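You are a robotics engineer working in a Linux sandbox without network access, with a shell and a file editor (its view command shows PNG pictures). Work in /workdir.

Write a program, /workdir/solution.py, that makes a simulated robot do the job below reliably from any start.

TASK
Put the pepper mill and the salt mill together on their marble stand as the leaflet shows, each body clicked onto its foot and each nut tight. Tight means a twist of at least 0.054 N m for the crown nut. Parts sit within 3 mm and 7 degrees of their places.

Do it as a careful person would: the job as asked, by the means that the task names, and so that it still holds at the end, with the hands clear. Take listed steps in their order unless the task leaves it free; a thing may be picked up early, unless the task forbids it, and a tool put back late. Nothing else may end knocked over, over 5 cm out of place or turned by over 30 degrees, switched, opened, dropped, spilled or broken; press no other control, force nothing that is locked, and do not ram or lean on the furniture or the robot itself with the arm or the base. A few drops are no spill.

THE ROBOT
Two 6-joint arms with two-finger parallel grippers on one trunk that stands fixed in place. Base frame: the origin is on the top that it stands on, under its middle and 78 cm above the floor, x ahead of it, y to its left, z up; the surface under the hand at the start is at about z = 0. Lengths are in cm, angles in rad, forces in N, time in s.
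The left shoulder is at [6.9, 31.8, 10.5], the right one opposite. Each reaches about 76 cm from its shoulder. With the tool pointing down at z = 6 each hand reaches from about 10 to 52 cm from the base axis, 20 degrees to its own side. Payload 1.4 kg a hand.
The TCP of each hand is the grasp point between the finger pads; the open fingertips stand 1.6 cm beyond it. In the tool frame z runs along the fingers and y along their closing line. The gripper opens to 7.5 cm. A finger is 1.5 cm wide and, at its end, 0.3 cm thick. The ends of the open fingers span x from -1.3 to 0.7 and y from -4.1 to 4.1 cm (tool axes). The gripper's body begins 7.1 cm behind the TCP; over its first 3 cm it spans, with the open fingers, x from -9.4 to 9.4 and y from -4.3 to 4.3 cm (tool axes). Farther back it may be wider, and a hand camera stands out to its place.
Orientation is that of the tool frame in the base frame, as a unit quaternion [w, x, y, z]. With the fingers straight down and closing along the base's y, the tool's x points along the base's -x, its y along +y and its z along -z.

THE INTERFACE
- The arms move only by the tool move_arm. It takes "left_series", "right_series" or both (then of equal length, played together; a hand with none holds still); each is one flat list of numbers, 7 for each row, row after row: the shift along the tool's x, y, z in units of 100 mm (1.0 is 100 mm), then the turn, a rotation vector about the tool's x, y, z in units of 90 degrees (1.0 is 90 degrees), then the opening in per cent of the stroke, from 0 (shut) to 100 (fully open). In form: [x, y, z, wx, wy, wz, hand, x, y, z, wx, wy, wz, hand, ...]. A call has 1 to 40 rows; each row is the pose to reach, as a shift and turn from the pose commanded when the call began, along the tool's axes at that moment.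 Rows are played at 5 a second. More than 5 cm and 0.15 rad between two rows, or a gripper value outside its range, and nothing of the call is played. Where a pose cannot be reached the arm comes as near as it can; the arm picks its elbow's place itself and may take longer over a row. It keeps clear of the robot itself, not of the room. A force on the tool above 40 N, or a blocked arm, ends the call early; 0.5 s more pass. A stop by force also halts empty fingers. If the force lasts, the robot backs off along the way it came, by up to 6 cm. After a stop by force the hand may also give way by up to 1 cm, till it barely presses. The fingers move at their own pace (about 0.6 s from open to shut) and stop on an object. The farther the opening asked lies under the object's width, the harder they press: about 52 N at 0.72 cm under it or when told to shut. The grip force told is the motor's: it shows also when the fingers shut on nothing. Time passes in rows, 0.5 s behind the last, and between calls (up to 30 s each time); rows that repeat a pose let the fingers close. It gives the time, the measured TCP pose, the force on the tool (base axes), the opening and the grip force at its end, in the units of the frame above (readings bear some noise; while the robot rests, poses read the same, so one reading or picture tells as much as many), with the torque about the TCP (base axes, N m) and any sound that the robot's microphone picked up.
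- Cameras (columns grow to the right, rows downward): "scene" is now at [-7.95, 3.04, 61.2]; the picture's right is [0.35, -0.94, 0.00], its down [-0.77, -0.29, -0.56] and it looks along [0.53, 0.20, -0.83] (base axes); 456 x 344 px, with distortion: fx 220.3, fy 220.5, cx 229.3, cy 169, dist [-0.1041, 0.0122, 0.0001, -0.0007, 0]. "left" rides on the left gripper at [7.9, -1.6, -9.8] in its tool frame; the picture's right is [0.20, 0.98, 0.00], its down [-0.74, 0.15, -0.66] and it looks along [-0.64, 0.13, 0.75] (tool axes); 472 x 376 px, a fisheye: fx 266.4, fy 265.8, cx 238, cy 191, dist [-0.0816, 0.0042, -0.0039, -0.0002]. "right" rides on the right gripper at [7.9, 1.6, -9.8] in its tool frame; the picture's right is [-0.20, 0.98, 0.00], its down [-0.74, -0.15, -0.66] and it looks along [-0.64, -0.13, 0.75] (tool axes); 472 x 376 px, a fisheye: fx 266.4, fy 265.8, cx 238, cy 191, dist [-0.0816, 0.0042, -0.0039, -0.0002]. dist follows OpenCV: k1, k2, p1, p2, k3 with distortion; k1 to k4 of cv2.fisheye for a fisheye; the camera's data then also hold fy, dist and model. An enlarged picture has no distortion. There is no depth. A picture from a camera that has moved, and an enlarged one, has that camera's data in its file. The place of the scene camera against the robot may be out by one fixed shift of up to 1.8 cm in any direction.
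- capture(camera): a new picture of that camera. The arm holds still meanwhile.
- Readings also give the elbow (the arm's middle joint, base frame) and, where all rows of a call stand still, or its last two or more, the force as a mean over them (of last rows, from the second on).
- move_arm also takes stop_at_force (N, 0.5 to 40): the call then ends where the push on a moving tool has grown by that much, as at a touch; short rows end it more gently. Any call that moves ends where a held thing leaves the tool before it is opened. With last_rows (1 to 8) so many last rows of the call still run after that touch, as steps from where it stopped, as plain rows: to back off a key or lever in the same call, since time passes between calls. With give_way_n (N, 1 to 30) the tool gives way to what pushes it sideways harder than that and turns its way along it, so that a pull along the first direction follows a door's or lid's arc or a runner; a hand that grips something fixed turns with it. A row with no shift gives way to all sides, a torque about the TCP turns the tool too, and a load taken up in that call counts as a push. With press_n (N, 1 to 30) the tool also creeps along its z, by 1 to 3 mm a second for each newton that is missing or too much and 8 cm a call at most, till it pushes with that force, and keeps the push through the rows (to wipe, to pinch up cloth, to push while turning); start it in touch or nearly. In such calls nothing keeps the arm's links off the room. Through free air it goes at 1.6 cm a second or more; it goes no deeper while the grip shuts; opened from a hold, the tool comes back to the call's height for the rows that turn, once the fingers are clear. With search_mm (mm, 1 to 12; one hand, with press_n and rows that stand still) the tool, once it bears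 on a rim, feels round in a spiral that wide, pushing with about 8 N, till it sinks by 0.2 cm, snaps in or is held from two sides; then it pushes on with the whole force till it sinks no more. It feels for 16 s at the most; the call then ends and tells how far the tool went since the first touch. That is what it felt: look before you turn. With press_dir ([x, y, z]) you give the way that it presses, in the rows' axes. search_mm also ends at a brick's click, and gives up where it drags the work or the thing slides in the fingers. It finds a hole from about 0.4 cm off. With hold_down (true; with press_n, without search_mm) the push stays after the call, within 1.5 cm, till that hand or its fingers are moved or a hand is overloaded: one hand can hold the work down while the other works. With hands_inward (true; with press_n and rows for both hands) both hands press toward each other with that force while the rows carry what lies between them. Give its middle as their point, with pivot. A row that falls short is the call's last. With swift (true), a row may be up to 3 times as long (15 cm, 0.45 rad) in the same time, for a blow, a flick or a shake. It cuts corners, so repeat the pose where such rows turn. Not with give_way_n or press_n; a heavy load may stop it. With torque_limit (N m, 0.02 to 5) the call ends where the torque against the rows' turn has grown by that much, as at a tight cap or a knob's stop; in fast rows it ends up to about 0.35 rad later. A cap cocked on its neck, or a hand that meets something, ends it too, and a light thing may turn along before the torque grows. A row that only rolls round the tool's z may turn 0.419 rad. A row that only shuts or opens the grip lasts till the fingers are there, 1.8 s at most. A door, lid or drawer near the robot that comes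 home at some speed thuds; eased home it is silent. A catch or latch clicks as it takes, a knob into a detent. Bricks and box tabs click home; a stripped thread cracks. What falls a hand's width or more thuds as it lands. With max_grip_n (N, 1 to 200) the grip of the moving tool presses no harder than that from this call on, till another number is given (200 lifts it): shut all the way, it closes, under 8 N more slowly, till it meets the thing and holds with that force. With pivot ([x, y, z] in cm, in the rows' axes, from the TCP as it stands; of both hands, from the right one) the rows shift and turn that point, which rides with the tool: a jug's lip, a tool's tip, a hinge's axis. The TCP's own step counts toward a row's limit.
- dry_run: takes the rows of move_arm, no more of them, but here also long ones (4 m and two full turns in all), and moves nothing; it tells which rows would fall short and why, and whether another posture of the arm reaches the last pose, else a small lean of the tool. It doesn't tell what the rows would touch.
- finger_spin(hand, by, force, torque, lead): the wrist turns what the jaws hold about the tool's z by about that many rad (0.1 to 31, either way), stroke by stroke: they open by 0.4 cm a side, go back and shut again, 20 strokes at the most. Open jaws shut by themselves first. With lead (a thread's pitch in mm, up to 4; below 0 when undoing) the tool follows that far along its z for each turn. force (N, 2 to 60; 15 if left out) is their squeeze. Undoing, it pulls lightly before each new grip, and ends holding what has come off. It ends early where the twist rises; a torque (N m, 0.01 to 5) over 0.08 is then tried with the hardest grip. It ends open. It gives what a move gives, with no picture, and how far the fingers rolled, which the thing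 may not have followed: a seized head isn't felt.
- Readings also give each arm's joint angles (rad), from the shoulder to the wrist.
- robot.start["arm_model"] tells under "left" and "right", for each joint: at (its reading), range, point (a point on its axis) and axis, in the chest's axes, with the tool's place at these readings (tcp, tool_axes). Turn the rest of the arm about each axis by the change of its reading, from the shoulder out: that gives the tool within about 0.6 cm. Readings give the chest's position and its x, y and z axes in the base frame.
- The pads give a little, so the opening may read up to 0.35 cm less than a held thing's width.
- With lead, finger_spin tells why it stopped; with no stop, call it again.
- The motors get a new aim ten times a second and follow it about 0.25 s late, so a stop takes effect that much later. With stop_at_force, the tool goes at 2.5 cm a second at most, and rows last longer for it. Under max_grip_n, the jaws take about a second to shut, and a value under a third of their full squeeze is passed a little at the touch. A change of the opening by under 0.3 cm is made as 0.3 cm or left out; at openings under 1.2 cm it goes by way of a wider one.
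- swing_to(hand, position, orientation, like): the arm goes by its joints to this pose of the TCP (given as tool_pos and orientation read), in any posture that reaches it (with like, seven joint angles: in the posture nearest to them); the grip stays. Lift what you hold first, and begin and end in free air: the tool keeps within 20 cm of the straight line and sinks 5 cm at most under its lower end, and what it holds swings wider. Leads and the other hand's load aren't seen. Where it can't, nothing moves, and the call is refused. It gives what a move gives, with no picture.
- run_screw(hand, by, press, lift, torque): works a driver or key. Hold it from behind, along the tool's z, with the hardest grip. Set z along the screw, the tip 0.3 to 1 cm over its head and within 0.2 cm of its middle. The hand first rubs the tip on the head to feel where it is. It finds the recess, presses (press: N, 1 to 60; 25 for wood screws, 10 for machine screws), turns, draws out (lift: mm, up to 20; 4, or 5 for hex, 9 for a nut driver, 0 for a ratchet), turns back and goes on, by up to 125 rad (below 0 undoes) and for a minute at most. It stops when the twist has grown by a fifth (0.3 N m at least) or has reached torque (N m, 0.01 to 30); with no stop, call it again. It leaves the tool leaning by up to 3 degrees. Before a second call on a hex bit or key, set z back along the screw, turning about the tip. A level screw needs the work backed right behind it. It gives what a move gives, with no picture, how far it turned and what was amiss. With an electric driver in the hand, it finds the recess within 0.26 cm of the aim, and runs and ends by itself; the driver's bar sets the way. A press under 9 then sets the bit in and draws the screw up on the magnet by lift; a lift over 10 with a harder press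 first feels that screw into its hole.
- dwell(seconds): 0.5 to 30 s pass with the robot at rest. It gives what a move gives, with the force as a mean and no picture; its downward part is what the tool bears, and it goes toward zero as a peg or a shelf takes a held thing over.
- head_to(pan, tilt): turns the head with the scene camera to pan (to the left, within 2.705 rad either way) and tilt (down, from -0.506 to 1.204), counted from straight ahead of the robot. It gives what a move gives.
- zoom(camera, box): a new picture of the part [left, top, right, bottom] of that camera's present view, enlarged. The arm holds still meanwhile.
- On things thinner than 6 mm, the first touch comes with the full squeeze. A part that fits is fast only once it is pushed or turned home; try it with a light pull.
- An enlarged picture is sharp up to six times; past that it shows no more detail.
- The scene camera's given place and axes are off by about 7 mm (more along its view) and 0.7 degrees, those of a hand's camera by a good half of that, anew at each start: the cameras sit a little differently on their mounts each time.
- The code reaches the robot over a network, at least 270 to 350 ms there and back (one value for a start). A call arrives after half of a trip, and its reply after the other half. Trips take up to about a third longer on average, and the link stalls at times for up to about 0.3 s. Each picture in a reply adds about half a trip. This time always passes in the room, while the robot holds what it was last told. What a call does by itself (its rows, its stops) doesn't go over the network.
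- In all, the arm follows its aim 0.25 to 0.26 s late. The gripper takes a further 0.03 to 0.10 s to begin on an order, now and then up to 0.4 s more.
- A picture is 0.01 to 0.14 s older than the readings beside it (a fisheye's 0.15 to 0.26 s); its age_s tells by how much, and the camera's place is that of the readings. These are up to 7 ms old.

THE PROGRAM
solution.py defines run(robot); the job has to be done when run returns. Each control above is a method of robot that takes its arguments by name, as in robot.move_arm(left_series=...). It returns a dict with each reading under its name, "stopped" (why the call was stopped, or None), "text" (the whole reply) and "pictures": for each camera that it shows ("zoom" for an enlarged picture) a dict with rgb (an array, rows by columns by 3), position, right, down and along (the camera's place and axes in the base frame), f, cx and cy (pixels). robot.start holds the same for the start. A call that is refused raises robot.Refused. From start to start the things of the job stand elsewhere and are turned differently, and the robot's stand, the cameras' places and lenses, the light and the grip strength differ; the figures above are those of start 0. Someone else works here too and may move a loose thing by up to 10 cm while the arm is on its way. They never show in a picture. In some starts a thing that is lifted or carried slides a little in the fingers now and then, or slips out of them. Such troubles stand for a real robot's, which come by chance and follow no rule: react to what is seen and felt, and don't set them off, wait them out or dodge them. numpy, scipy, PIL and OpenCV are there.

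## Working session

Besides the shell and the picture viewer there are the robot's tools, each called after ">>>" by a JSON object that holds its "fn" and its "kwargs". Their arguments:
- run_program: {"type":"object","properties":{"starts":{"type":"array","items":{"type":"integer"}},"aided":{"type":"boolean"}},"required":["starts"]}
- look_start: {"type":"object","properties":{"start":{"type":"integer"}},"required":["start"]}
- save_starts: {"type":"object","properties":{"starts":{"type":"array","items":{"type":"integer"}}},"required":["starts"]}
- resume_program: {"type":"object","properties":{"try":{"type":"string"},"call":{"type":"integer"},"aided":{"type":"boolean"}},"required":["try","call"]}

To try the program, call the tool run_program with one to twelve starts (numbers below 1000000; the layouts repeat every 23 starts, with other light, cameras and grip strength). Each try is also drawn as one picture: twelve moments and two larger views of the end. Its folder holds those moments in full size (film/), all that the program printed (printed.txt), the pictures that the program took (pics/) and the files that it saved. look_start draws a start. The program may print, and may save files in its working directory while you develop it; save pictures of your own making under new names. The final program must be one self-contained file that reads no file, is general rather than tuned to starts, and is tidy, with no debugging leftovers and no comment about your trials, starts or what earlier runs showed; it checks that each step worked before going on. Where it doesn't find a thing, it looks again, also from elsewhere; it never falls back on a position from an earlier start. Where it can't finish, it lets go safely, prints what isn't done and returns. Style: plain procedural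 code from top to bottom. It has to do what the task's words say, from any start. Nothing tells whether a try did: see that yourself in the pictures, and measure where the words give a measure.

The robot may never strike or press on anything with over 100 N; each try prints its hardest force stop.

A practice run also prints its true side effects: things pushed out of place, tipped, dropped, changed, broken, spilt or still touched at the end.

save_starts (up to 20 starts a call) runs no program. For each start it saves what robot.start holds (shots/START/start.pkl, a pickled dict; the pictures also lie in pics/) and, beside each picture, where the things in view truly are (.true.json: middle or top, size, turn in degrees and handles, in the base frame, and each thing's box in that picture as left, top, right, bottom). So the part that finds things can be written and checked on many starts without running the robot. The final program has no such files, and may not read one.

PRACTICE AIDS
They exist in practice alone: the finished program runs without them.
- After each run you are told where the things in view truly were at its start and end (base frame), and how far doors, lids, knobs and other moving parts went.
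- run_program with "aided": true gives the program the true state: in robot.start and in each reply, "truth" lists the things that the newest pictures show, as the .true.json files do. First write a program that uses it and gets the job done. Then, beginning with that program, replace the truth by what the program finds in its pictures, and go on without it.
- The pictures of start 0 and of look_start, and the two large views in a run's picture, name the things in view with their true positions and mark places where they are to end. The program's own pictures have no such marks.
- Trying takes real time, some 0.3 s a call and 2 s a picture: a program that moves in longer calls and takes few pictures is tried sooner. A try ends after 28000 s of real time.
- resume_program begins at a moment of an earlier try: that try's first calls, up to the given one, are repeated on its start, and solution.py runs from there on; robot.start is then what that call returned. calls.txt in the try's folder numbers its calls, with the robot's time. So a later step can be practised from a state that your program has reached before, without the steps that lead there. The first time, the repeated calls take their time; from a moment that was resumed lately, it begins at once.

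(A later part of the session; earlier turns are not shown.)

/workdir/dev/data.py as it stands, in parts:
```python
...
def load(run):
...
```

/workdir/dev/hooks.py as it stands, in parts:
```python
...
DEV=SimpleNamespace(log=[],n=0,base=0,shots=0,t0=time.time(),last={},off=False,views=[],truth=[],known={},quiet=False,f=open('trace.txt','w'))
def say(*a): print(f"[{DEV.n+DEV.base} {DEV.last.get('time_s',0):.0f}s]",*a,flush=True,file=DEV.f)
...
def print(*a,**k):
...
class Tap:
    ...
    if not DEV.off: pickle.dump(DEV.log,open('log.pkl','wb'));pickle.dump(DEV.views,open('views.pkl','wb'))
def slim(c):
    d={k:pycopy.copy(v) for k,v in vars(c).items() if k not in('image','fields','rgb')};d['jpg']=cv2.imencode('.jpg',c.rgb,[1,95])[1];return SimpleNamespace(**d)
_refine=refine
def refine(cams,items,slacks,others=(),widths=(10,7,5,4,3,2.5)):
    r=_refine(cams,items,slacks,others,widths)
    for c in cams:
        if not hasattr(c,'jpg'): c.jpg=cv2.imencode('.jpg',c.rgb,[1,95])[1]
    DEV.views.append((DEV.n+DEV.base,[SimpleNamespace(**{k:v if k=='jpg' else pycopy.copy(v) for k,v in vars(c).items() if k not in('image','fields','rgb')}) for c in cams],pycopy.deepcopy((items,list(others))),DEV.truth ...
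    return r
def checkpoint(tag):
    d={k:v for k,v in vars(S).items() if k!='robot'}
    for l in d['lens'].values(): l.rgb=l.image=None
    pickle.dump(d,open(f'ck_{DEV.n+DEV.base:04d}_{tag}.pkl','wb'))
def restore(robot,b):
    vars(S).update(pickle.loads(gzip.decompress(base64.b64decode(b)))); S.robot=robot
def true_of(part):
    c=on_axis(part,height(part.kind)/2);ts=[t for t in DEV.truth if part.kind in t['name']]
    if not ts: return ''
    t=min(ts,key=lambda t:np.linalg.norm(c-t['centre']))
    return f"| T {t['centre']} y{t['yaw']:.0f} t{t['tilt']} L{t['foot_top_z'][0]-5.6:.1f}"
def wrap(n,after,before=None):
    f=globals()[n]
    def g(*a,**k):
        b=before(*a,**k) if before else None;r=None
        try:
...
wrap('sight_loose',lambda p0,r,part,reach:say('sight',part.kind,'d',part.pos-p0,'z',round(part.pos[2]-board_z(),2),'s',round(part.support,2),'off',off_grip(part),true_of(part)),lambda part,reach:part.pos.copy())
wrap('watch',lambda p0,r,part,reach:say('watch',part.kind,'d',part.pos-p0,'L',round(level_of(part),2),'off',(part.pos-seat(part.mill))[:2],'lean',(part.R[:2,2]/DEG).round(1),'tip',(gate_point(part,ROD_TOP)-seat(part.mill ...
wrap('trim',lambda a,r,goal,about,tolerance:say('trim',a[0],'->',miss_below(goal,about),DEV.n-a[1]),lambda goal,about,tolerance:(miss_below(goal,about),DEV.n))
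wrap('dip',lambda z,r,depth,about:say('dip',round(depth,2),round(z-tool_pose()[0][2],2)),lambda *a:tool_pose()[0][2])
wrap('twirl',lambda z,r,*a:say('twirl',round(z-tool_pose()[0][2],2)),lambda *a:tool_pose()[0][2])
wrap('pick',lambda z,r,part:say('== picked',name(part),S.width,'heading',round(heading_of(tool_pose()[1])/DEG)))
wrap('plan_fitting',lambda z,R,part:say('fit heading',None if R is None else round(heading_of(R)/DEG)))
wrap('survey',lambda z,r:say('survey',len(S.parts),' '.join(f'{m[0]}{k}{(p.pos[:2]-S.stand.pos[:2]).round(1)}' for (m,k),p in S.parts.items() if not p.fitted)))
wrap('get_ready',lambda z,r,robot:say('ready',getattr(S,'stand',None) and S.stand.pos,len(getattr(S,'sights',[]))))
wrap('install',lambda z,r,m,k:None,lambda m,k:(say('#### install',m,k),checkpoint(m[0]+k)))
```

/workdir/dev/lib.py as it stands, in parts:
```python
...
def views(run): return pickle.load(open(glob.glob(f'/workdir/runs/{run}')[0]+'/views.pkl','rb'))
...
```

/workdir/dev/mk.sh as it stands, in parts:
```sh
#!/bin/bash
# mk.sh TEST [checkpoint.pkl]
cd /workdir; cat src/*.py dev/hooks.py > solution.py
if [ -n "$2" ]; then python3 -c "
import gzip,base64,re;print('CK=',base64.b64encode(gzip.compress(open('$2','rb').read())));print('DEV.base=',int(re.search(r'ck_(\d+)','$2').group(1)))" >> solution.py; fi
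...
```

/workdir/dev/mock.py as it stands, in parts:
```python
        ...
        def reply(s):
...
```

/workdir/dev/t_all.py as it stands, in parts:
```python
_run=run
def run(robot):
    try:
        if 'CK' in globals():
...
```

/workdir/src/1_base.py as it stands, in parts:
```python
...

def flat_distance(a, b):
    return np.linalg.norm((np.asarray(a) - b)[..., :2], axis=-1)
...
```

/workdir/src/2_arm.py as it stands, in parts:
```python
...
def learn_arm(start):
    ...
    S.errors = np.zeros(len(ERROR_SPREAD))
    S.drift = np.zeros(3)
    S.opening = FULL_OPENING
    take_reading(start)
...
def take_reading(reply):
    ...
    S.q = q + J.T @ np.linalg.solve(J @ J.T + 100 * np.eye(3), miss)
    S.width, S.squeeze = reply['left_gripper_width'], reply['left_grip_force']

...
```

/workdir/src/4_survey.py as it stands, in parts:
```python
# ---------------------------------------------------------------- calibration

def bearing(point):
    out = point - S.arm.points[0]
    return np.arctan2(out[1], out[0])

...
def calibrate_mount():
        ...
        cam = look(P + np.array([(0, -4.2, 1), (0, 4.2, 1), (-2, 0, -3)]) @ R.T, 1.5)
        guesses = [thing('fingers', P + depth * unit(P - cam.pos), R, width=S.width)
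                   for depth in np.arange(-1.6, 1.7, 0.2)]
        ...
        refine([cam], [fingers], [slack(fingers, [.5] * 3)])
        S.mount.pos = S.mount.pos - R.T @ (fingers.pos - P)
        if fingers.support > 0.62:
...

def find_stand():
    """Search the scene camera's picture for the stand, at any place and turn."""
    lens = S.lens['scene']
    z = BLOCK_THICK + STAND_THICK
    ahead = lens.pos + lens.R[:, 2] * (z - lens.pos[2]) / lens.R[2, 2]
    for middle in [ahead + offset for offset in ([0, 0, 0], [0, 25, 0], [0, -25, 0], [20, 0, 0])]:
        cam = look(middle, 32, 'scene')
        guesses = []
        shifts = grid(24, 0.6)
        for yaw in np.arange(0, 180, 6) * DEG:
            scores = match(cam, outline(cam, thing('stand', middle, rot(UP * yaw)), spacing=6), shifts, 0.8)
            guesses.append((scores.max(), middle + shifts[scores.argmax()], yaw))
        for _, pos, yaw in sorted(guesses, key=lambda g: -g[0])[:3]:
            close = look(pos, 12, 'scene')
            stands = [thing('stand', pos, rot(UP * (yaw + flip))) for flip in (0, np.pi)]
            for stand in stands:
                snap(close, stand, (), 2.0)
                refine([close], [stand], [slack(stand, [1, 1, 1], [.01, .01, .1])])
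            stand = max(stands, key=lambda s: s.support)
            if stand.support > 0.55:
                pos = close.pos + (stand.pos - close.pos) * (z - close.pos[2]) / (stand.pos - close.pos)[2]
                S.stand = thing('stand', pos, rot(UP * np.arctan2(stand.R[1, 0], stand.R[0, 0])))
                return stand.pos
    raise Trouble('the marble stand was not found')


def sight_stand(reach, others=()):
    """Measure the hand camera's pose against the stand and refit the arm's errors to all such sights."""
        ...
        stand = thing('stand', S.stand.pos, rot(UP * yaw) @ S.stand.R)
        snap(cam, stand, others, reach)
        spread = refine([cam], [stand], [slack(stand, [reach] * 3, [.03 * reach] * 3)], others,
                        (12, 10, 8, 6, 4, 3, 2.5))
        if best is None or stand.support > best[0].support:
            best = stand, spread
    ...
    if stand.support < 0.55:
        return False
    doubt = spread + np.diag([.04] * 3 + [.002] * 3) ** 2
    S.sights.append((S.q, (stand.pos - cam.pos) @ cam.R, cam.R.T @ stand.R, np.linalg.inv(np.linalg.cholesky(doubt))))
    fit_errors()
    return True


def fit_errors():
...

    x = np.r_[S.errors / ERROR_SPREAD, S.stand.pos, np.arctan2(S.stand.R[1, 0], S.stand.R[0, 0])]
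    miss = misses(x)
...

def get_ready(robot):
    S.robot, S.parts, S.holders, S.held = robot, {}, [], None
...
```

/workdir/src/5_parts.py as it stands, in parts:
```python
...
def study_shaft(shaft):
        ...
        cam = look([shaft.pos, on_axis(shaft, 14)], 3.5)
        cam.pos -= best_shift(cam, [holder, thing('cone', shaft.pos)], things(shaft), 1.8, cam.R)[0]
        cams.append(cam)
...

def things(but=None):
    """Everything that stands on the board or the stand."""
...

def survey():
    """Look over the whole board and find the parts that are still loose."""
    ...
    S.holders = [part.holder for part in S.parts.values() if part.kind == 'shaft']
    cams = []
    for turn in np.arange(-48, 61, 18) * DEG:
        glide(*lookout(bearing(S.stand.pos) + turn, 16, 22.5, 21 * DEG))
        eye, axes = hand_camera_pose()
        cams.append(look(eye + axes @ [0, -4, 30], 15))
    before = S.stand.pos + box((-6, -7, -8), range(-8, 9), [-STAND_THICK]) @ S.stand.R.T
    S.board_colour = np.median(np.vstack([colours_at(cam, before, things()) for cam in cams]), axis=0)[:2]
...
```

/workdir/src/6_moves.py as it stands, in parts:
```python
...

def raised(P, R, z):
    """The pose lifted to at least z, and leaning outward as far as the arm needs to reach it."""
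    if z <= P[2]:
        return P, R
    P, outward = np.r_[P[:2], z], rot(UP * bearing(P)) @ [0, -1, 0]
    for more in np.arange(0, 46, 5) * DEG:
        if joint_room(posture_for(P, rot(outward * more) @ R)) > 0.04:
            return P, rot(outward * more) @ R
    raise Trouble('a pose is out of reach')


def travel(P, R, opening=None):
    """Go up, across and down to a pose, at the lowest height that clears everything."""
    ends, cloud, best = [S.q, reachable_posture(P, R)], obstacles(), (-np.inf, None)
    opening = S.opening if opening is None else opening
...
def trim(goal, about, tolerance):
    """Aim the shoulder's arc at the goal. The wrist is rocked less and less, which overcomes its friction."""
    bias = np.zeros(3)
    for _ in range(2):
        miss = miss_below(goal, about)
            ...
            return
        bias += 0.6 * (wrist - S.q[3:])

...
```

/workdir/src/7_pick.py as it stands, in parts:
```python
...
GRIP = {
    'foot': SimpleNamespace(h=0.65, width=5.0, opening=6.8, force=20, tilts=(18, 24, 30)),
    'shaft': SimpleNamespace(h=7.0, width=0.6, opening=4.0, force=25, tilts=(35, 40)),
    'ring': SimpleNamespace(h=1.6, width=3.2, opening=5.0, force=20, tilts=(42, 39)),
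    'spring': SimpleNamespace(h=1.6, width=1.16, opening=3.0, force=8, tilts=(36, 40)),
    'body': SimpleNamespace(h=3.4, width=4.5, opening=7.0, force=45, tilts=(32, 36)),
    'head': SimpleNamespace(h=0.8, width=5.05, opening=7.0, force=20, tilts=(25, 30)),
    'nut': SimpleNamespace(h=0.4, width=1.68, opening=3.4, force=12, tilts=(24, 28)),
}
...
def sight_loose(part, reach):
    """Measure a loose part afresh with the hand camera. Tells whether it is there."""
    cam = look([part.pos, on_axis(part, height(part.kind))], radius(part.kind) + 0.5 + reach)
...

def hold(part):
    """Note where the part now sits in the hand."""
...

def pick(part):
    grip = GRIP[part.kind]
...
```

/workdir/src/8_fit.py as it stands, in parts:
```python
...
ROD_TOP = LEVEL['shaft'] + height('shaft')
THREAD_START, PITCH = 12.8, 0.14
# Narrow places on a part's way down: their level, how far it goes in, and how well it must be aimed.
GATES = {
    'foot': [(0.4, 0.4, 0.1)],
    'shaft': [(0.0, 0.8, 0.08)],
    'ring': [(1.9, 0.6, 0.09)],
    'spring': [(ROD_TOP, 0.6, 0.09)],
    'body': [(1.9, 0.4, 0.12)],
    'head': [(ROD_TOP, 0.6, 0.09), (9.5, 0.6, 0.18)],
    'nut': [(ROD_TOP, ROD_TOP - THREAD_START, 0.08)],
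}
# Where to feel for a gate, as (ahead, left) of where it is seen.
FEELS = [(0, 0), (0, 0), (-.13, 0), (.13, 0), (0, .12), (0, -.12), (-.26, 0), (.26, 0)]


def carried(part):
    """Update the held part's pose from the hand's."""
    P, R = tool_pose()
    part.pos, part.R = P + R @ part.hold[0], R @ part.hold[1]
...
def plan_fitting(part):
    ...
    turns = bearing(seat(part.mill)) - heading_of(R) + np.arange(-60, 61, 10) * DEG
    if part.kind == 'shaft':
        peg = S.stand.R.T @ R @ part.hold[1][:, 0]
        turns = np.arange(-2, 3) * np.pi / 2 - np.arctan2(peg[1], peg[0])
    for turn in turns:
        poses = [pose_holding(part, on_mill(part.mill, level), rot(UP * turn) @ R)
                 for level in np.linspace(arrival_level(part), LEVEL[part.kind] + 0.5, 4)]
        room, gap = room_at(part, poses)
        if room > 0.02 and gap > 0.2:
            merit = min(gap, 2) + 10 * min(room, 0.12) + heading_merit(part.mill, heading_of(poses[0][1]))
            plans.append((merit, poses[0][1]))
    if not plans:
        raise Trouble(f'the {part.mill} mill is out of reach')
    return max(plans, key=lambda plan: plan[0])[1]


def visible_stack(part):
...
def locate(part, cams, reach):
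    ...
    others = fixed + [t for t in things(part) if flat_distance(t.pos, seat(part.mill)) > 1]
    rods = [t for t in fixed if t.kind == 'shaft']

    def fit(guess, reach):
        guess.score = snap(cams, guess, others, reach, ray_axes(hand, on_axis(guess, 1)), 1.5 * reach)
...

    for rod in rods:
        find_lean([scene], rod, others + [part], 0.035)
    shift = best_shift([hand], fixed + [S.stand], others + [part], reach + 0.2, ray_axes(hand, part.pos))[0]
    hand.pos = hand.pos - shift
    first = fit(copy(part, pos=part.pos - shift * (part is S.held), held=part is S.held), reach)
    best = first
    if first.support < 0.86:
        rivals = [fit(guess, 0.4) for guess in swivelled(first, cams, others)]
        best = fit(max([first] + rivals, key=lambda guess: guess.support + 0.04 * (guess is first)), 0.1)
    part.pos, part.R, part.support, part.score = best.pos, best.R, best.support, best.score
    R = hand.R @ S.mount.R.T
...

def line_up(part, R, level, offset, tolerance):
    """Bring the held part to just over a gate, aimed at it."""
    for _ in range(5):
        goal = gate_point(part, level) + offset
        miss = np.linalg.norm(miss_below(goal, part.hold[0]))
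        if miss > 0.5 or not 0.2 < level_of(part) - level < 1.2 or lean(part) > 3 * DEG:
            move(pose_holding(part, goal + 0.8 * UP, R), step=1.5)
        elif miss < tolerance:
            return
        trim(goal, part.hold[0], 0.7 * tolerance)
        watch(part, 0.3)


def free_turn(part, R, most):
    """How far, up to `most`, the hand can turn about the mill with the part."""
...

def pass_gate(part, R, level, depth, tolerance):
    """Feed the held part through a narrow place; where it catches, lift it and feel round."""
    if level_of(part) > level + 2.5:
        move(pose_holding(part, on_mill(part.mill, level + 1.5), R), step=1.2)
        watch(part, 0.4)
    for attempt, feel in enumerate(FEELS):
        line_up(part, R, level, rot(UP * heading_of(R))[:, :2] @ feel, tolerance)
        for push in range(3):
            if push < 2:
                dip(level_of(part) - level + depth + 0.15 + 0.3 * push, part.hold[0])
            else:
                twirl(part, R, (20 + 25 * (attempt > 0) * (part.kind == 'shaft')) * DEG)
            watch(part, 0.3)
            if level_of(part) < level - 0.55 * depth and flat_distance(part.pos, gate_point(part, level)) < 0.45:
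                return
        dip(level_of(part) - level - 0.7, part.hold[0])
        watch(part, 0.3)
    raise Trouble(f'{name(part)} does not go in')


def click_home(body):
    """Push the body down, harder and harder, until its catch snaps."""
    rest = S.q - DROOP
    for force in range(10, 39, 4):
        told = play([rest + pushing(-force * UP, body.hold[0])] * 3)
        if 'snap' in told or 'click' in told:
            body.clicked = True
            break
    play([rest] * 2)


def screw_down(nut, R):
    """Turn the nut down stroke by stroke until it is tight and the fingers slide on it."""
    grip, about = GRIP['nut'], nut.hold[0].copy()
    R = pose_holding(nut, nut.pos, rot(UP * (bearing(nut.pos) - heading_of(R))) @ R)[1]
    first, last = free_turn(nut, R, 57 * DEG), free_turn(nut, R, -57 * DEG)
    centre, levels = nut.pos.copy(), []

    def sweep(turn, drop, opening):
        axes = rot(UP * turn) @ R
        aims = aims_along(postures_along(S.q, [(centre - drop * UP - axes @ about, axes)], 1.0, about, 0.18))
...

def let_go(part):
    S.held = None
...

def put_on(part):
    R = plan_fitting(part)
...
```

```bash
cd /workdir && python3 - <<'E'
import re
def sub(f,a,b,n=1):
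    s=open(f).read();assert s.count(a)>=1,(f,a);open(f,'w').write(s.replace(a,b) if n==0 else s.replace(a,b,n))
def between(f,a,b,new):
    s=open(f).read();i=s.index(a);j=s.index(b,i) if b else len(s);open(f,'w').write(s[:i]+new+s[j:])
f='src/4_survey.py'
between(f,"        guesses = [thing('fingers'","        S.mount.pos =","""        fingers = thing('fingers', P, R, width=S.width)
        for reach, depth in ((1.4, 1.6), (0.3, 0.6)):
            snap([cam], fingers, (), reach, ray_axes(cam, P), depth)
        refine([cam], [fingers], [slack([fingers], P, 0.5)])
""")
between(f,"def find_stand","def sight_stand",'''def find_stand():
    """Search the scene camera's view for the stand, at any place and turn. Returns it and a close picture."""
    lens = S.lens['scene']
    z = BLOCK_THICK + STAND_THICK
    ahead = lens.pos + lens.R[:, 2] * (z - lens.pos[2]) / lens.R[2, 2]
    for middle in [ahead + offset for offset in ([0, 0, 0], [0, 25, 0], [0, -25, 0], [20, 0, 0])]:
        cam = look(middle, 32, 'scene')
        guesses = []
        shifts = grid(24, 0.6)
        for yaw in np.arange(0, 180, 6) * DEG:
            scores = match(cam, outline(cam, thing('stand', middle, rot(UP * yaw)), spacing=6), shifts, 0.8)
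            guesses.append((scores.max(), middle + shifts[scores.argmax()], yaw))
        for _, pos, yaw in sorted(guesses, key=lambda g: -g[0])[:3]:
            close = look(pos, 10.5, 'scene')
            stands = [thing('stand', pos, rot(UP * (yaw + flip))) for flip in (0, np.pi)]
            for stand in stands:
                snap([close], stand, (), 2.0)
                refine([close], [stand], [slack([stand], stand.pos, 1.0, [.01, .01, .1])], (), WIDE)
            stand = max(stands, key=lambda s: s.support)
            if stand.support > 0.55:
                pos = close.pos + (stand.pos - close.pos) * (z - close.pos[2]) / (stand.pos - close.pos)[2]
                return thing('stand', pos, rot(UP * yaw_of(stand))), close
    raise Trouble('the marble stand was not found')


''')
sub(f,"""        snap(cam, stand, others, reach)
        spread = refine([cam], [stand], [slack(stand, [reach] * 3, [.03 * reach] * 3)], others,
                        (12, 10, 8, 6, 4, 3, 2.5))
""","""        snap([cam], stand, (), reach)
        spread = refine([cam], [stand], [slack([stand], stand.pos, reach, 0.03 * reach)], (), WIDE)
""")
sub(f,"def sight_stand(reach, others=()):","def sight_stand(reach):")
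sub(f,"        return False\n    doubt","        return\n    doubt")
sub(f,"    fit_errors()\n    return True\n","    fit_errors()\n")
sub(f,"np.arctan2(S.stand.R[1, 0], S.stand.R[0, 0])]","yaw_of(S.stand)]")
between(f,"def get_ready",None,'''def calibrate_scene(cam, seen):
    """Correct the scene camera's pose by a picture in which the stand, now known, was seen elsewhere."""
    turn = S.stand.R @ seen.R.T
    cam.pos, cam.R = S.stand.pos + turn @ (cam.pos - seen.pos), turn @ cam.R
    refine([cam], [S.stand], [slack([cam], S.stand.pos, 1.0, 0.014)], (), WIDE)
    S.lens['scene'].pos, S.lens['scene'].R = cam.pos, cam.R


def get_ready(robot):
    S.robot, S.parts, S.holders, S.held = robot, {}, [], None
    learn_arm(robot.start)
    S.lens = {camera: camera_of(robot.start['pictures'][camera]) for camera in ('left', 'scene')}
    P, R = chain(S.q)[:2]
    S.mount = thing('mount', (S.lens['left'].pos - P) @ R, R.T @ S.lens['left'].R)
    rise_from_start()
    calibrate_mount()
    seen, picture = find_stand()
    S.stand = copy(seen)
    glide(*lookout(30 * DEG))
    calibrate_arm()
    calibrate_scene(picture, seen)


''')
sub(f,"# ---------------------------------------------------------------- calibration\n","""# ---------------------------------------------------------------- calibration

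WIDE = (0.8, 0.65, 0.5, 0.4, 0.27, 0.2, 0.13)

""")
sub('src/1_base.py',"def flat_distance","""def yaw_of(item):
    return np.arctan2(item.R[1, 0], item.R[0, 0])


def flat_distance""")
f='src/5_parts.py'
between(f,"        cam.pos -= best_shift","def things","""        cam.pos = cam.pos - best_shift([cam], [holder, thing('cone', shaft.pos)], things(shaft), 1.8, cam.R)[0]
        cams.append(cam)
    find_lean(cams, shaft, things(), 0.28)
    refine(cams, [shaft, holder], [slack([shaft], on_axis(shaft, 1), 0.05, [.05, .05, 0]),
                                   *[slack([cam], shaft.pos, 0.2) for cam in cams]], things(), WIDE[3:])


""")
between(f,"def survey():","    cams = []",'''def follow_stand():
    """If the stand is no longer where it was, find it again."""
    cam, stand = look(S.stand.pos, 10.5, 'scene'), copy(S.stand)
    refine([cam], [stand], [slack([stand], stand.pos, 0.1)], things())
    if stand.support < 0.4:
        S.stand = find_stand()[0]
        for part in S.parts.values():
            suppose_at(part, LEVEL[part.kind])


def survey(attempt):
    """Look over the whole board, from other places at each attempt, and find the parts that are still loose."""
    S.parts = {key: part for key, part in S.parts.items() if part.fitted}
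    S.holders = [part.holder for part in S.parts.values() if part.kind == 'shaft']
''')
sub(f,"""    for turn in np.arange(-48, 61, 18) * DEG:
        glide(*lookout(bearing(S.stand.pos) + turn, 16, 22.5, 21 * DEG))
        eye, axes = hand_camera_pose()
        cams.append(look(eye + axes @ [0, -4, 30], 15))
""","""    for turn in np.arange(-48, 61, 18) + (0, 9, -5, 4)[attempt]:
        glide(*lookout(bearing(S.stand.pos) + turn * DEG, 16, 22.5, 21 * DEG))
        eye, axes = hand_camera_pose()
        cams.append(look(eye + axes @ [0, -4, 30], 15))
    if attempt:
        follow_stand()
""")
f='src/6_moves.py'
between(f,"def raised","def travel",'''def raised(P, R, z):
    """The pose lifted to at least z, and leaning outward as far as the arm needs to reach it."""
    if z <= P[2]:
        return P, R
    P, turn = np.r_[P[:2], z], rotvec(tool_axes(bearing(P), 54 * DEG) @ R.T)
    for share in np.linspace(0, 1, 11):
        if joint_room(posture_for(P, rot(turn * share) @ R)) > 0.04:
            return P, rot(turn * share) @ R
    raise Trouble('a pose is out of reach')


''')
sub(f,"""    ends, cloud, best = [S.q""","""    S.drift = np.zeros(3)
    ends, cloud, best = [S.q""")
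sub(f,"    bias = np.zeros(3)\n","    bias = np.array([-.0035, -.002, 0])\n")
sub(f,"bias += 0.6","bias += 0.5")
f='src/7_pick.py'
sub(f,"opening=6.8, force=20","opening=6.8, force=35")
sub(f,"opening=5.0, force=20","opening=5.0, force=35")
sub(f,"opening=3.0, force=8","opening=3.0, force=22")
sub(f,"opening=7.0, force=20","opening=7.0, force=35")
sub(f,"opening=3.4, force=12","opening=3.4, force=25")
between(f,"    if part.kind == 'shaft':\n        shift = best_shift","def hold",'''    if part.kind == 'shaft':
        both = [part, part.holder]
        shift = best_shift([cam], both, things(), reach, np.eye(3), 0.2)[0]
        part.pos, part.holder.pos = part.pos + shift, part.holder.pos + shift
        find_lean([cam], part, things(), 0.04)
        refine([cam], both, [slack([part], on_axis(part, 1), 0.05, [.02, .02, 0]),
                             slack(both, part.pos, [.2, .2, .1])], things())
    else:
        snap([cam], part, things(), reach, depth=0.25)
        refine([cam], [part], [slack([part], part.pos, [.3, .3, .15])], things())
    if part.support < 0.45:
        raise Trouble(f'{name(part)} is not where it was')


''')
sub(f,'"""Measure a loose part afresh with the hand camera. Tells whether it is there."""','"""Measure a loose part afresh with the hand camera."""')
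between(f,"def pick(part):",None,'''def grasp(part, heading, tilt, sight):
    """Bring the open fingers round a part, guided by the function `sight`, and shut them."""
    grip = GRIP[part.kind]
    for _ in range(3):
        sight(part, 0.6)
        if np.linalg.norm(off_grip(part)) < 0.45:
            break
        move(grasp_pose(part, heading, tilt))
    if np.linalg.norm(miss_below(on_axis(part, grip.h), TIP)) > 0.14:
        trim(on_axis(part, grip.h), TIP, 0.14)
    if abs(off_grip(part)[2]) > 0.15:
        dip(-off_grip(part)[2], TIP)
    set_jaws(0, max_grip_n=grip.force)
    if not gripped(part):
        raise Trouble(f'{name(part)} was not gripped')
    hold(part)
    part.hold[0][1] -= (part.hold[0] + grip.h * part.hold[1][:, 2])[1]
    S.held = part


def pick(part):
    heading, tilt = plan_grasp(part)
    travel(*hover_pose(part, heading, tilt), GRIP[part.kind].opening)
    sight_loose(part, 2.0)
    move(hover_pose(part, heading, tilt), grasp_pose(part, heading, tilt), step=1.5)
    grasp(part, heading, tilt, sight_loose)
    P, R = tool_pose()
    part.home = part.pos, R
    move((P + 3.5 * part.R[:, 2], R), step=1.2)


''')
f='src/8_fit.py'
between(f,"THREAD_START, PITCH","def carried",'''THREAD_START, PITCH = 12.8, 0.1
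# Narrow places on a part's way down: their level, how far it goes in, and how well it must be aimed.
GATES = {
    'foot': [(0.4, 0.4, 0.13)],
    'shaft': [(0.0, 0.8, 0.1)],
    'ring': [(1.9, 0.7, 0.1)],
    'spring': [(ROD_TOP, 0.6, 0.12)],
    'body': [(1.9, 0.4, 0.14)],
    'head': [(ROD_TOP, 0.6, 0.11), (9.5, 0.6, 0.2)],
    'nut': [(ROD_TOP, ROD_TOP - THREAD_START, 0.1)],
}
# Where to feel for a gate, as (ahead, left) of where it is seen.
FEELS = [(0, 0), (0, 0), (-.15, 0), (.15, 0), (0, .13), (0, -.13), (-.28, 0), (.28, 0)]
# These would swivel between the fingertips if they were pushed and turned where they catch.
DELICATE = ('ring', 'spring', 'head')


''')
between(f,"    rods = [t for t in fixed","    def fit(","\n")
between(f,"    for rod in rods:","    shift = best_shift([hand]","")
sub(f,"""    best = first
    if first.support < 0.86:
        rivals = [fit(guess, 0.4) for guess in swivelled(first, cams, others)]
        best = fit(max([first] + rivals, key=lambda guess: guess.support + 0.04 * (guess is first)), 0.1)
""","""    for rod in [t for t in fixed if t.kind == 'shaft' and t.support < 0.8 and level_of(part) > 6]:
        find_lean(cams, rod, others + [first], 0.1)
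        fit(first, reach)
    best = first
    if first.support < 0.86:
        rivals = [fit(guess, 0.4) for guess in swivelled(first, cams, others)]
        best = fit(max([first] + rivals, key=lambda guess: guess.support + 0.04 * (guess is first)), 0.1)
""")
between(f,"def line_up","def free_turn",'''def line_up(part, R, level, offset, tolerance):
    """Bring the held part to just over a gate, aimed at it."""
    for round_ in range(5):
        goal = gate_point(part, level) + offset
        miss = np.linalg.norm(miss_below(goal, part.hold[0]))
        if miss > 0.6 or not 0.35 < level_of(part) - level < 1.35 or lean(part) > 3 * DEG:
            move(pose_holding(part, goal + 0.85 * UP, R), step=1.5)
        elif miss < tolerance + 0.015 * round_:
            return
        trim(goal, part.hold[0], tolerance)
        watch(part, 0.3)


''')
between(f,"def pass_gate","def let_go",'''def pass_gate(part, R, level, depth, tolerance):
    """Feed the held part through a narrow place; where it catches, lift it and feel round."""
    if level_of(part) > level + 2.5:
        move(pose_holding(part, on_mill(part.mill, level + 1.1), R), step=1.2)
        watch(part, 0.4)
    for attempt, feel in enumerate(FEELS):
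        line_up(part, R, level, rot(UP * heading_of(R))[:, :2] @ feel, tolerance)
        for push in range(2 if part.kind in DELICATE else 3):
            if push < 2:
                dip(level_of(part) - level + depth + 0.2 + 0.2 * push, part.hold[0])
            else:
                twirl(part, R, (20 + 25 * (attempt > 0) * (part.kind == 'shaft')) * DEG)
            watch(part, 0.3)
            astray = flat_distance(part.pos, gate_point(part, level)) > 0.45 or lean(part) > 7 * DEG
            if level_of(part) < level - 0.55 * depth and not astray:
                return
            if astray or (part.kind in DELICATE and level_of(part) > level - 0.15):
                break
        move(pose_holding(part, part.pos + (level + 0.9 - level_of(part)) * UP, R), step=1.2)
        watch(part, 0.3)
    raise Trouble(f'{name(part)} does not go in')


def lower_spring(spring, R):
    """Lead the spring down the rod. Tells whether it is round the rod."""
    move(pose_holding(spring, on_mill(spring.mill, LEVEL['spring'] + 1.6), R), step=1.2)
    watch(spring, 0.5)
    return flat_distance(spring.pos, seat(spring.mill)) < 0.5


def click_home(body, R):
    """Push the body down, harder and harder. Tells whether its catch has snapped."""
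    rest, clicked = S.q - DROOP, False
    for force in (12, 24, 33, 39, 44, 48):
        told = play([rest + pushing(-force * UP, body.hold[0])] * 3)
        clicked = 'snap' in told or 'click' in told
        if clicked or S.force[2] > 34:
            break
    play([rest] * 2)
    return clicked


def screw_down(nut, R):
    """Turn the nut down stroke by stroke. Tells whether it has come tight, so that the fingers slide on it."""
    opening, about = GRIP['nut'].opening, nut.hold[0].copy()
    R = pose_holding(nut, nut.pos, rot(UP * (bearing(nut.pos) - heading_of(R))) @ R)[1]
    first, last = free_turn(nut, R, 57 * DEG), free_turn(nut, R, -57 * DEG)
    level, twists = level_of(nut), []

    def sweep(q, start, end, drop):
        postures = [q]
        for turn in np.linspace(start, end, int(abs(end - start) / 0.135) + 2)[1:]:
            axes = rot(UP * turn) @ R
            postures.append(joints_for(on_mill(nut.mill, level - drop) - axes @ about, axes, postures[-1]))
        return postures

    play(aims_along(postures_along(S.q, [pose_holding(nut, nut.pos - 0.2 * UP, rot(UP * last) @ R)], 1.0, about)))
    S.held = None
    for stroke in range(40):
        back = sweep(S.q, last, first, 0)
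        forth = sweep(back[-1], first, last, 0.1)
        play([S.aim] + aims_along(back[1:] + forth), [opening] * len(back) + [0] * len(forth))
        if not gripped(nut):
            raise Trouble(f'{name(nut)} is not between the fingers')
        twists.append(abs(S.aim - S.q)[5] * STIFFNESS[5])
        level = max(level - PITCH * (first - last) / (2 * np.pi), LEVEL['nut'] - 0.1)
        say('stroke', stroke, round(twists[-1], 3), S.width, S.squeeze, DEV.last['left_wrist_torque'], S.force)
        if stroke % 5 == 4:
            watch(nut, 0.3)
            level = level_of(nut)
        if stroke > 15 and level < LEVEL['nut'] + 0.15 and (
                min(twists[-3:]) > np.median(twists[:12]) + 0.07 or stroke > 27):
            play(aims_along(sweep(S.q, last, 0, 0)), None if False else [opening] * len(sweep(S.q, last, 0, 0)))
            return True
    return False


''')
E
sed -n '/^def let_go/,$p' src/8_fit.py | head -5
```

```text
def let_go(part):
    S.held = None
    set_jaws(min(GRIP[part.kind].width + 1.4, FULL_OPENING))
    P, R = tool_pose()
    move(raised(P - 3.5 * R[:, 2] * [1, 1, 0], R, P[2] - 3.5 * R[2, 2]), step=1.5)
```

```bash
cd /workdir && cat > dev/ed.py <<'E'
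def sub(f,a,b,n=1):
    s=open(f).read();assert s.count(a)>=1,(f,a);open(f,'w').write(s.replace(a,b) if n==0 else s.replace(a,b,n))
def between(f,a,b,new):
    s=open(f).read();i=s.index(a);j=s.index(b,i) if b else len(s);open(f,'w').write(s[:i]+new+s[j:])
E
python3 - <<'E'
exec(open('dev/ed.py').read())
f='src/8_fit.py'
sub(f,"""            play(aims_along(sweep(S.q, last, 0, 0)), None if False else [opening] * len(sweep(S.q, last, 0, 0)))
""","")
sub('src/2_arm.py',"    S.width, S.squeeze = reply['left_gripper_width'], reply['left_grip_force']","    S.width, S.squeeze, S.force = reply['left_gripper_width'], reply['left_grip_force'], reply['left_wrist_force']")
between(f,"def put_on",None,'''def sits(part):
    """Look whether a part that was let go is in its place."""
    suppose_at(part, LEVEL[part.kind])
    watch(part, 0.4)
    sunk = abs(level_of(part) - LEVEL[part.kind]) < (0.45 if part.kind == 'spring' else 0.22)
    return sunk and flat_distance(part.pos, seat(part.mill)) < 0.33 and lean(part) < 5 * DEG


def put_on(part):
    R = plan_fitting(part)
    finish = {'spring': lower_spring, 'body': click_home, 'nut': screw_down}.get(part.kind)
    travel(*pose_holding(part, on_mill(part.mill, arrival_level(part)), R))
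    watch(part, 0.8)
    for gate in GATES[part.kind][:-1]:
        pass_gate(part, R, *gate)
    for _ in range(4):
        pass_gate(part, R, *GATES[part.kind][-1])
        if finish is None or finish(part, R):
            let_go(part)
            if sits(part):
                suppose_at(part, LEVEL[part.kind])
                part.fitted = True
                return
            print(f'{name(part)} does not sit in its place; taking it again')
            heading, tilt = heading_of(R), GRIP[part.kind].tilts[0] * DEG
            set_jaws(GRIP[part.kind].opening)
            move(grasp_pose(part, heading, tilt), step=1.5)
            grasp(part, heading, tilt, watch)
        if part.kind == 'nut':
            break
        move(pose_holding(part, on_mill(part.mill, GATES[part.kind][-1][0] + 0.9), R), step=1.2)
        watch(part, 0.5)
    raise Trouble(f'{name(part)} does not come to its place')


# ---------------------------------------------------------------- the job

def set_back(part):
    """Take the held part off its mill and stand it where it came from."""
    carried(part)
    if flat_distance(part.pos, seat(part.mill)) < 2:
        move(pose_holding(part, np.r_[part.pos[:2], on_mill(part.mill, arrival_level(part))[2]], tool_pose()[1]),
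             step=1.2)
    P, R = pose_holding(part, *part.home)
    travel(P + 3.5 * UP, R)
    move((P, R), step=0.7)
    carried(part)
    let_go(part)


def clear_hand():
    """Get the hand empty and clear of everything."""
    if S.held and gripped(S.held):
        set_back(S.held)
    elif S.opening == 0:
        S.held = None
        set_jaws(min(S.width + 1.4, FULL_OPENING))
    travel(*lookout(bearing(tool_pose()[0])))


def install(mill, kind):
    for attempt in range(4):
        try:
            if attempt:
                clear_hand()
            if attempt or (mill, kind) not in S.parts:
                survey(attempt)
            if (mill, kind) not in S.parts:
                raise Trouble(f'the {mill} {kind} was not found')
            pick(S.parts[mill, kind])
            return put_on(S.parts[mill, kind])
        except Trouble as trouble:
            print(f'{trouble}; trying again')
    raise Trouble(f'the {mill} {kind} could not be fitted')


def run(robot):
    steps = [(mill, kind) for kind in LEVEL for mill in MILLS]
    try:
        get_ready(robot)
        while steps:
            install(*steps[0])
            steps.pop(0)
        print('Both mills are assembled.')
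    except (Trouble, robot.Refused) as trouble:
        print(f'Stopped: {trouble}. Not done:', ', '.join(' '.join(step) for step in steps))
    try:
        if S.parts:
            clear_hand()
    except (Trouble, robot.Refused) as trouble:
        print(f'The hand could not be drawn back: {trouble}.')
''')
# hooks
f='dev/hooks.py'
between(f,"def slim(c)","def checkpoint",'''def slim(c):
    if not hasattr(c,'jpg'): c.jpg=cv2.imencode('.jpg',c.rgb,[1,95])[1]
    return SimpleNamespace(**{k:v if k=='jpg' else pycopy.copy(v) for k,v in vars(c).items() if k not in('image','fields','rgb')})
def state():
    for l in S.lens.values(): l.rgb=l.image=None
    return pickle.dumps({k:v for k,v in vars(S).items() if k not in('robot','sights')})
_look=look
DEV.cams=[]
def look(*a):
    c=_look(*a);DEV.cams=DEV.cams[-1:]+[c];DEV.views.append(SimpleNamespace(n=DEV.n+DEV.base,fn='look',cams=[slim(c)],args=a));return c
def logged(fn,count):
    f=globals()[fn]
    def g(part,reach):
        v=SimpleNamespace(fn=fn,key=(part.mill,part.kind),reach=reach,pre=state())
        try: return f(part,reach)
        finally:
            v.n=DEV.n+DEV.base;v.post=state();v.truth=DEV.truth;v.cams=[slim(c) for c in DEV.cams[-count:]];DEV.views.append(v)
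    globals()[fn]=g
logged('watch',2);logged('sight_loose',1)
''')
sub(f,"'s',round(getattr(part,'support',0),2),true_of(part)),_w0)","'s',round(getattr(part,'support',0),2),round(getattr(part,'score',0),2),[round(float(getattr(t,'support',0)),1) for t in (S.stand,S.parts[part.mill,'shaft'])],true_of(part)),_w0)")
sub(f,"lambda z,r:say('survey'","lambda z,r,a:say('survey'")
sub(f,"say('ready',getattr(S,'stand',None) and S.stand.pos,len(getattr(S,'sights',[])))","say('ready',getattr(S,'stand',None) and (S.stand.pos,S.stand.support),len(getattr(S,'sights',[])),S.mount.pos,S.lens['scene'].pos)")
between(f,"def true_of","def wrap",'''def true_of(part):
    st=[t for t in DEV.truth if t['name']=='marble mill stand']
    if st: DEV.ts=np.r_[st[0]['centre'][:2],5.6]
    if not hasattr(DEV,'ts'): DEV.ts=S.stand.pos
    c=(on_axis(part,height(part.kind)/2)-S.stand.pos)@S.stand.R+DEV.ts;ts=[t for t in DEV.truth if part.kind in t['name'] and 'size' in t and 'holder' not in t['name']]
    if not ts: return ''
    t=min(ts,key=lambda t:np.linalg.norm(c-t['centre']))
    return f"| E{c-t['centre']} y{t['yaw']:.0f} t{t['tilt']} L{t['foot_top_z'][0]-5.6:.1f}"
''')
sub(f,"wrap('twirl'","""wrap('click_home',lambda z,r,*a:say('click',r,[l[2]['left_wrist_force'][2] for l in DEV.log[z:]]),lambda *a:len(DEV.log))
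wrap('twirl'""")
s=open(f).read();open(f,'w').write(s[:s.index('_run=run')] if '_run=run' in s else s)
E
cat dev/t_all.py | head -3; dev/mk.sh t_all; python3 dev/lint.py solution.py; tail -25 dev/hooks.py | cut -c1-150
```

```text
_run=run
def run(robot):
    try:
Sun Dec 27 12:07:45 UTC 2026
undefined CK run
unused []
    if not ts: return ''
    t=min(ts,key=lambda t:np.linalg.norm(c-t['centre']))
    return f"| E{c-t['centre']} y{t['yaw']:.0f} t{t['tilt']} L{t['foot_top_z'][0]-5.6:.1f}"
def wrap(n,after,before=None):
    f=globals()[n]
    def g(*a,**k):
        b=before(*a,**k) if before else None;r=None
        try:
            r=f(*a,**k);return r
        finally: after(b,r,*a,**k)
    globals()[n]=g
def _w0(part,reach):
    if part is S.held: carried(part)
    return part.pos.copy()
wrap('sight_loose',lambda p0,r,part,reach:say('sight',part.kind,'d',part.pos-p0,'z',round(part.pos[2]-board_z(),2),'s',round(part.support,2),'off',off
wrap('watch',lambda p0,r,part,reach:say('watch',part.kind,'d',part.pos-p0,'L',round(level_of(part),2),'off',(part.pos-seat(part.mill))[:2],'lean',(par
wrap('trim',lambda a,r,goal,about,tolerance:say('trim',a[0],'->',miss_below(goal,about),DEV.n-a[1]),lambda goal,about,tolerance:(miss_below(goal,about
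wrap('dip',lambda z,r,depth,about:say('dip',round(depth,2),round(z-tool_pose()[0][2],2)),lambda *a:tool_pose()[0][2])
wrap('click_home',lambda z,r,*a:say('click',r,[l[2]['left_wrist_force'][2] for l in DEV.log[z:]]),lambda *a:len(DEV.log))
wrap('twirl',lambda z,r,*a:say('twirl',round(z-tool_pose()[0][2],2)),lambda *a:tool_pose()[0][2])
wrap('pick',lambda z,r,part:say('== picked',name(part),S.width,'heading',round(heading_of(tool_pose()[1])/DEG)))
wrap('plan_fitting',lambda z,R,part:say('fit heading',None if R is None else round(heading_of(R)/DEG)))
wrap('survey',lambda z,r,a:say('survey',len(S.parts),' '.join(f'{m[0]}{k}{(p.pos[:2]-S.stand.pos[:2]).round(1)}' for (m,k),p in S.parts.items() if not
wrap('get_ready',lambda z,r,robot:say('ready',getattr(S,'stand',None) and (S.stand.pos,S.stand.support),len(getattr(S,'sights',[])),S.mount.pos,S.lens
wrap('install',lambda z,r,m,k:None,lambda m,k:(say('#### install',m,k),checkpoint(m[0]+k)))
```

```bash
cd /workdir && cat > dev/replay.py <<'E'
"""replay.py RUN.. : get_ready + survey against logged replies"""
import lib,time
from lib import *
class End(BaseException): pass
def robot_for(run):
    log=pickle.load(open(f'/workdir/runs/{run}/log.pkl','rb'))
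    class R:
        class Refused(Exception): pass
        start=log[0][2];i=0;truth=[]
        def __getattr__(s,n):
            def f(**k):
                R.i+=1
                if R.i>=len(log) or log[R.i][0]!=n: raise End(f'{R.i} {n}')
                r=dict(log[R.i][2]);R.truth=R.truth+r.get('truth',[])
                r['pictures']={c:dict(p,rgb=cv2.imdecode(p['rgb'],1)) for c,p in r.get('pictures',{}).items()}
                return r
            return f
    return R()
if __name__=='__main__':
  for run in sys.argv[1:]:
    r=robot_for(run);t0=time.time()
    old=pickle.load(open(sorted(glob.glob(f'/workdir/runs/{run}/ck_*'))[0],'rb'))
    get_ready(r);print(run,'mount',S.mount.pos,old['mount'].pos,'stand',S.stand.pos,old['stand'].pos,round(S.stand.support,2),len(S.sights),'scene',S.lens['scene'].pos,old['lens']['scene'].pos,rotvec(S.lens['scene'].R@old['lens']['scene'].R.T)/DEG,round(time.time()-t0))
    survey(0);ts=np.r_[[t for t in r.truth if t['name']=='marble mill stand'][0]['centre'][:2],5.6]
    for (m,k),p in S.parts.items():
        c=(on_axis(p,height(k)/2)-S.stand.pos)@S.stand.R+ts
        t=min([t for t in r.truth if k in t['name'] and 'size' in t and 'holder' not in t['name']],key=lambda t:np.linalg.norm(c-t['centre']))
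        print('  ',m,k,t['name'],c-t['centre'],round(p.score,2),round(lean(p)/DEG,1),t['tilt'],p.colour)
    print(round(time.time()-t0))
E
cd dev; export OMP_NUM_THREADS=1; (python3 replay.py 021_start0 021_start2 > /tmp/o1 2>&1 &) ; python3 replay.py 021_start8 021_start13; sleep 3; cat /tmp/o1
```

```text
021_start8 mount [  8.04  -1.57 -10.65] [  8.04  -1.57 -10.65] stand [38.52 19.84  5.87] [38.54 19.88  5.95] 0.95 8 scene [-9.73  2.23 63.17] [-10.18   2.49  62.93] [-0.    0.37  0.25] 7
Traceback (most recent call last):
  File "/workdir/dev/replay.py", line 23, in <module>
    get_ready(r);print(run,'mount',S.mount.pos,old['mount'].pos,'stand',S.stand.pos,old['stand'].pos,round(S.stand.support,2),len(S.sights),'scene',S.lens['scene'].pos,old['lens']['scene'].pos,rotvec(S.lens['scene'].R@old['lens']['scene'].R.T)/DEG,round(time.time()-t0))
    ~~~~~~~~~^^^
  File "src", line 822, in get_ready
  File "src", line 741, in find_stand
  File "src", line 411, in look
  File "/workdir/dev/replay.py", line 13, in f
    if R.i>=len(log) or log[R.i][0]!=n: raise End(f'{R.i} {n}')
                                        ^^^^^^^^^^^^^^^^^^^^^^^
End: 20 zoomTraceback (most recent call last):
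  File "/workdir/dev/replay.py", line 24, in <module>
    survey(0);ts=np.r_[[t for t in r.truth if t['name']=='marble mill stand'][0]['centre'][:2],5.6]
                       ~~~~~~~~~~~~~~~~~~~~~~~~~~~~~~~~~~~~~~~~~~~~~~~~~~~~~~^^^
IndexError: list index out of range
```

```bash
cd /workdir && python3 - <<'E'
import pickle
for s in (0,2,8,13):
    L=pickle.load(open(f'runs/021_start{s}/log.pkl','rb'))
    print(s,''.join(l[0][0] for l in L[:52]))
    print([i for i,l in enumerate(L[:200]) if any('marble' in t['name'] for t in l[2].get('truth',[]))][:10], [len(l[2].get('truth',[])) for l in L[:30]])
print([t['name'] for t in L[0][2]['truth']])
E
```

```text
0 ssmmzzzzzzzzzzzzzzzzmmzmzmzmzmzmzmzmzmzmzmzmzmzmzmzm
[33, 34, 66, 67, 68, 69, 70, 71, 72, 73] [16, 16, 16, 16, 16, 16, 16, 16, 16, 16, 16, 16, 16, 16, 16, 16, 16, 16, 16, 16, 16, 16, 16, 16, 16, 16, 16, 16, 16, 16]
2 ssmmzzzzzzzmmzmzmzmzmzmzmzmzmzmzmzmzmzmzmzmzmzmzmzmz
[57, 58, 59, 60, 61, 62, 63, 64, 65, 66] [16, 16, 16, 16, 16, 16, 16, 16, 16, 16, 16, 16, 16, 16, 16, 16, 16, 16, 16, 16, 16, 16, 16, 16, 16, 16, 16, 16, 16, 16]
8 ssmmzzzmmzmzmzmzmzmzmzmzmzmzmzmzmzmzmzmzmzmzmzmzmzmm
[53, 54, 55, 56, 57, 58, 59, 60, 61, 62] [16, 16, 16, 16, 16, 16, 16, 16, 16, 16, 16, 16, 16, 16, 16, 16, 16, 16, 16, 16, 16, 16, 16, 16, 16, 16, 16, 16, 16, 16]
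13 ssmmzzzzzzzzzzzzzzzmmzmzmzmzmzmzmzmzmzmzmzmzmzmzmzmz
[66, 67, 68, 69, 70, 71, 72, 73, 74, 75] [16, 16, 16, 16, 16, 16, 16, 16, 16, 16, 16, 16, 16, 16, 16, 16, 16, 16, 16, 16, 16, 16, 16, 16, 16, 16, 16, 16, 16, 16]
['pepper mill foot', 'silver cone shaft', 'silver burr ring', 'mill spring', 'pepper mill head', 'salt mill foot', 'white cone shaft', 'white burr ring', 'mill spring', 'salt mill head', 'pepper mill body', 'crown nut', 'salt mill body', 'crown nut', 'butter wrapper', 'small glass bowl']
```

```bash
cd /workdir/dev && cat > /tmp/a.py <<'E'
import sys;sys.path.insert(0,'/workdir/dev')
from lib import *
L=pickle.load(open('/workdir/runs/021_start0/log.pkl','rb'))
ims=[]
for i in range(4,20):
    p=L[i][2]['pictures']['zoom'];im=cv2.imdecode(p['rgb'],1)[:,:,::-1].copy();im=cv2.resize(im,(400,300));cv2.putText(im,f'{i} {L[i][1]["camera"]} {L[i][1]["box"]}',(4,16),0,.5,(0,0,255));ims.append(im)
montage(ims,4)
E
python3 /tmp/a.py; ls /workdir/shots
```

```text
0
10
11
12
13
15
16
19
2
20
21
23
25
26
27
28
3
30
31
32
34
36
39
4
6
8
```

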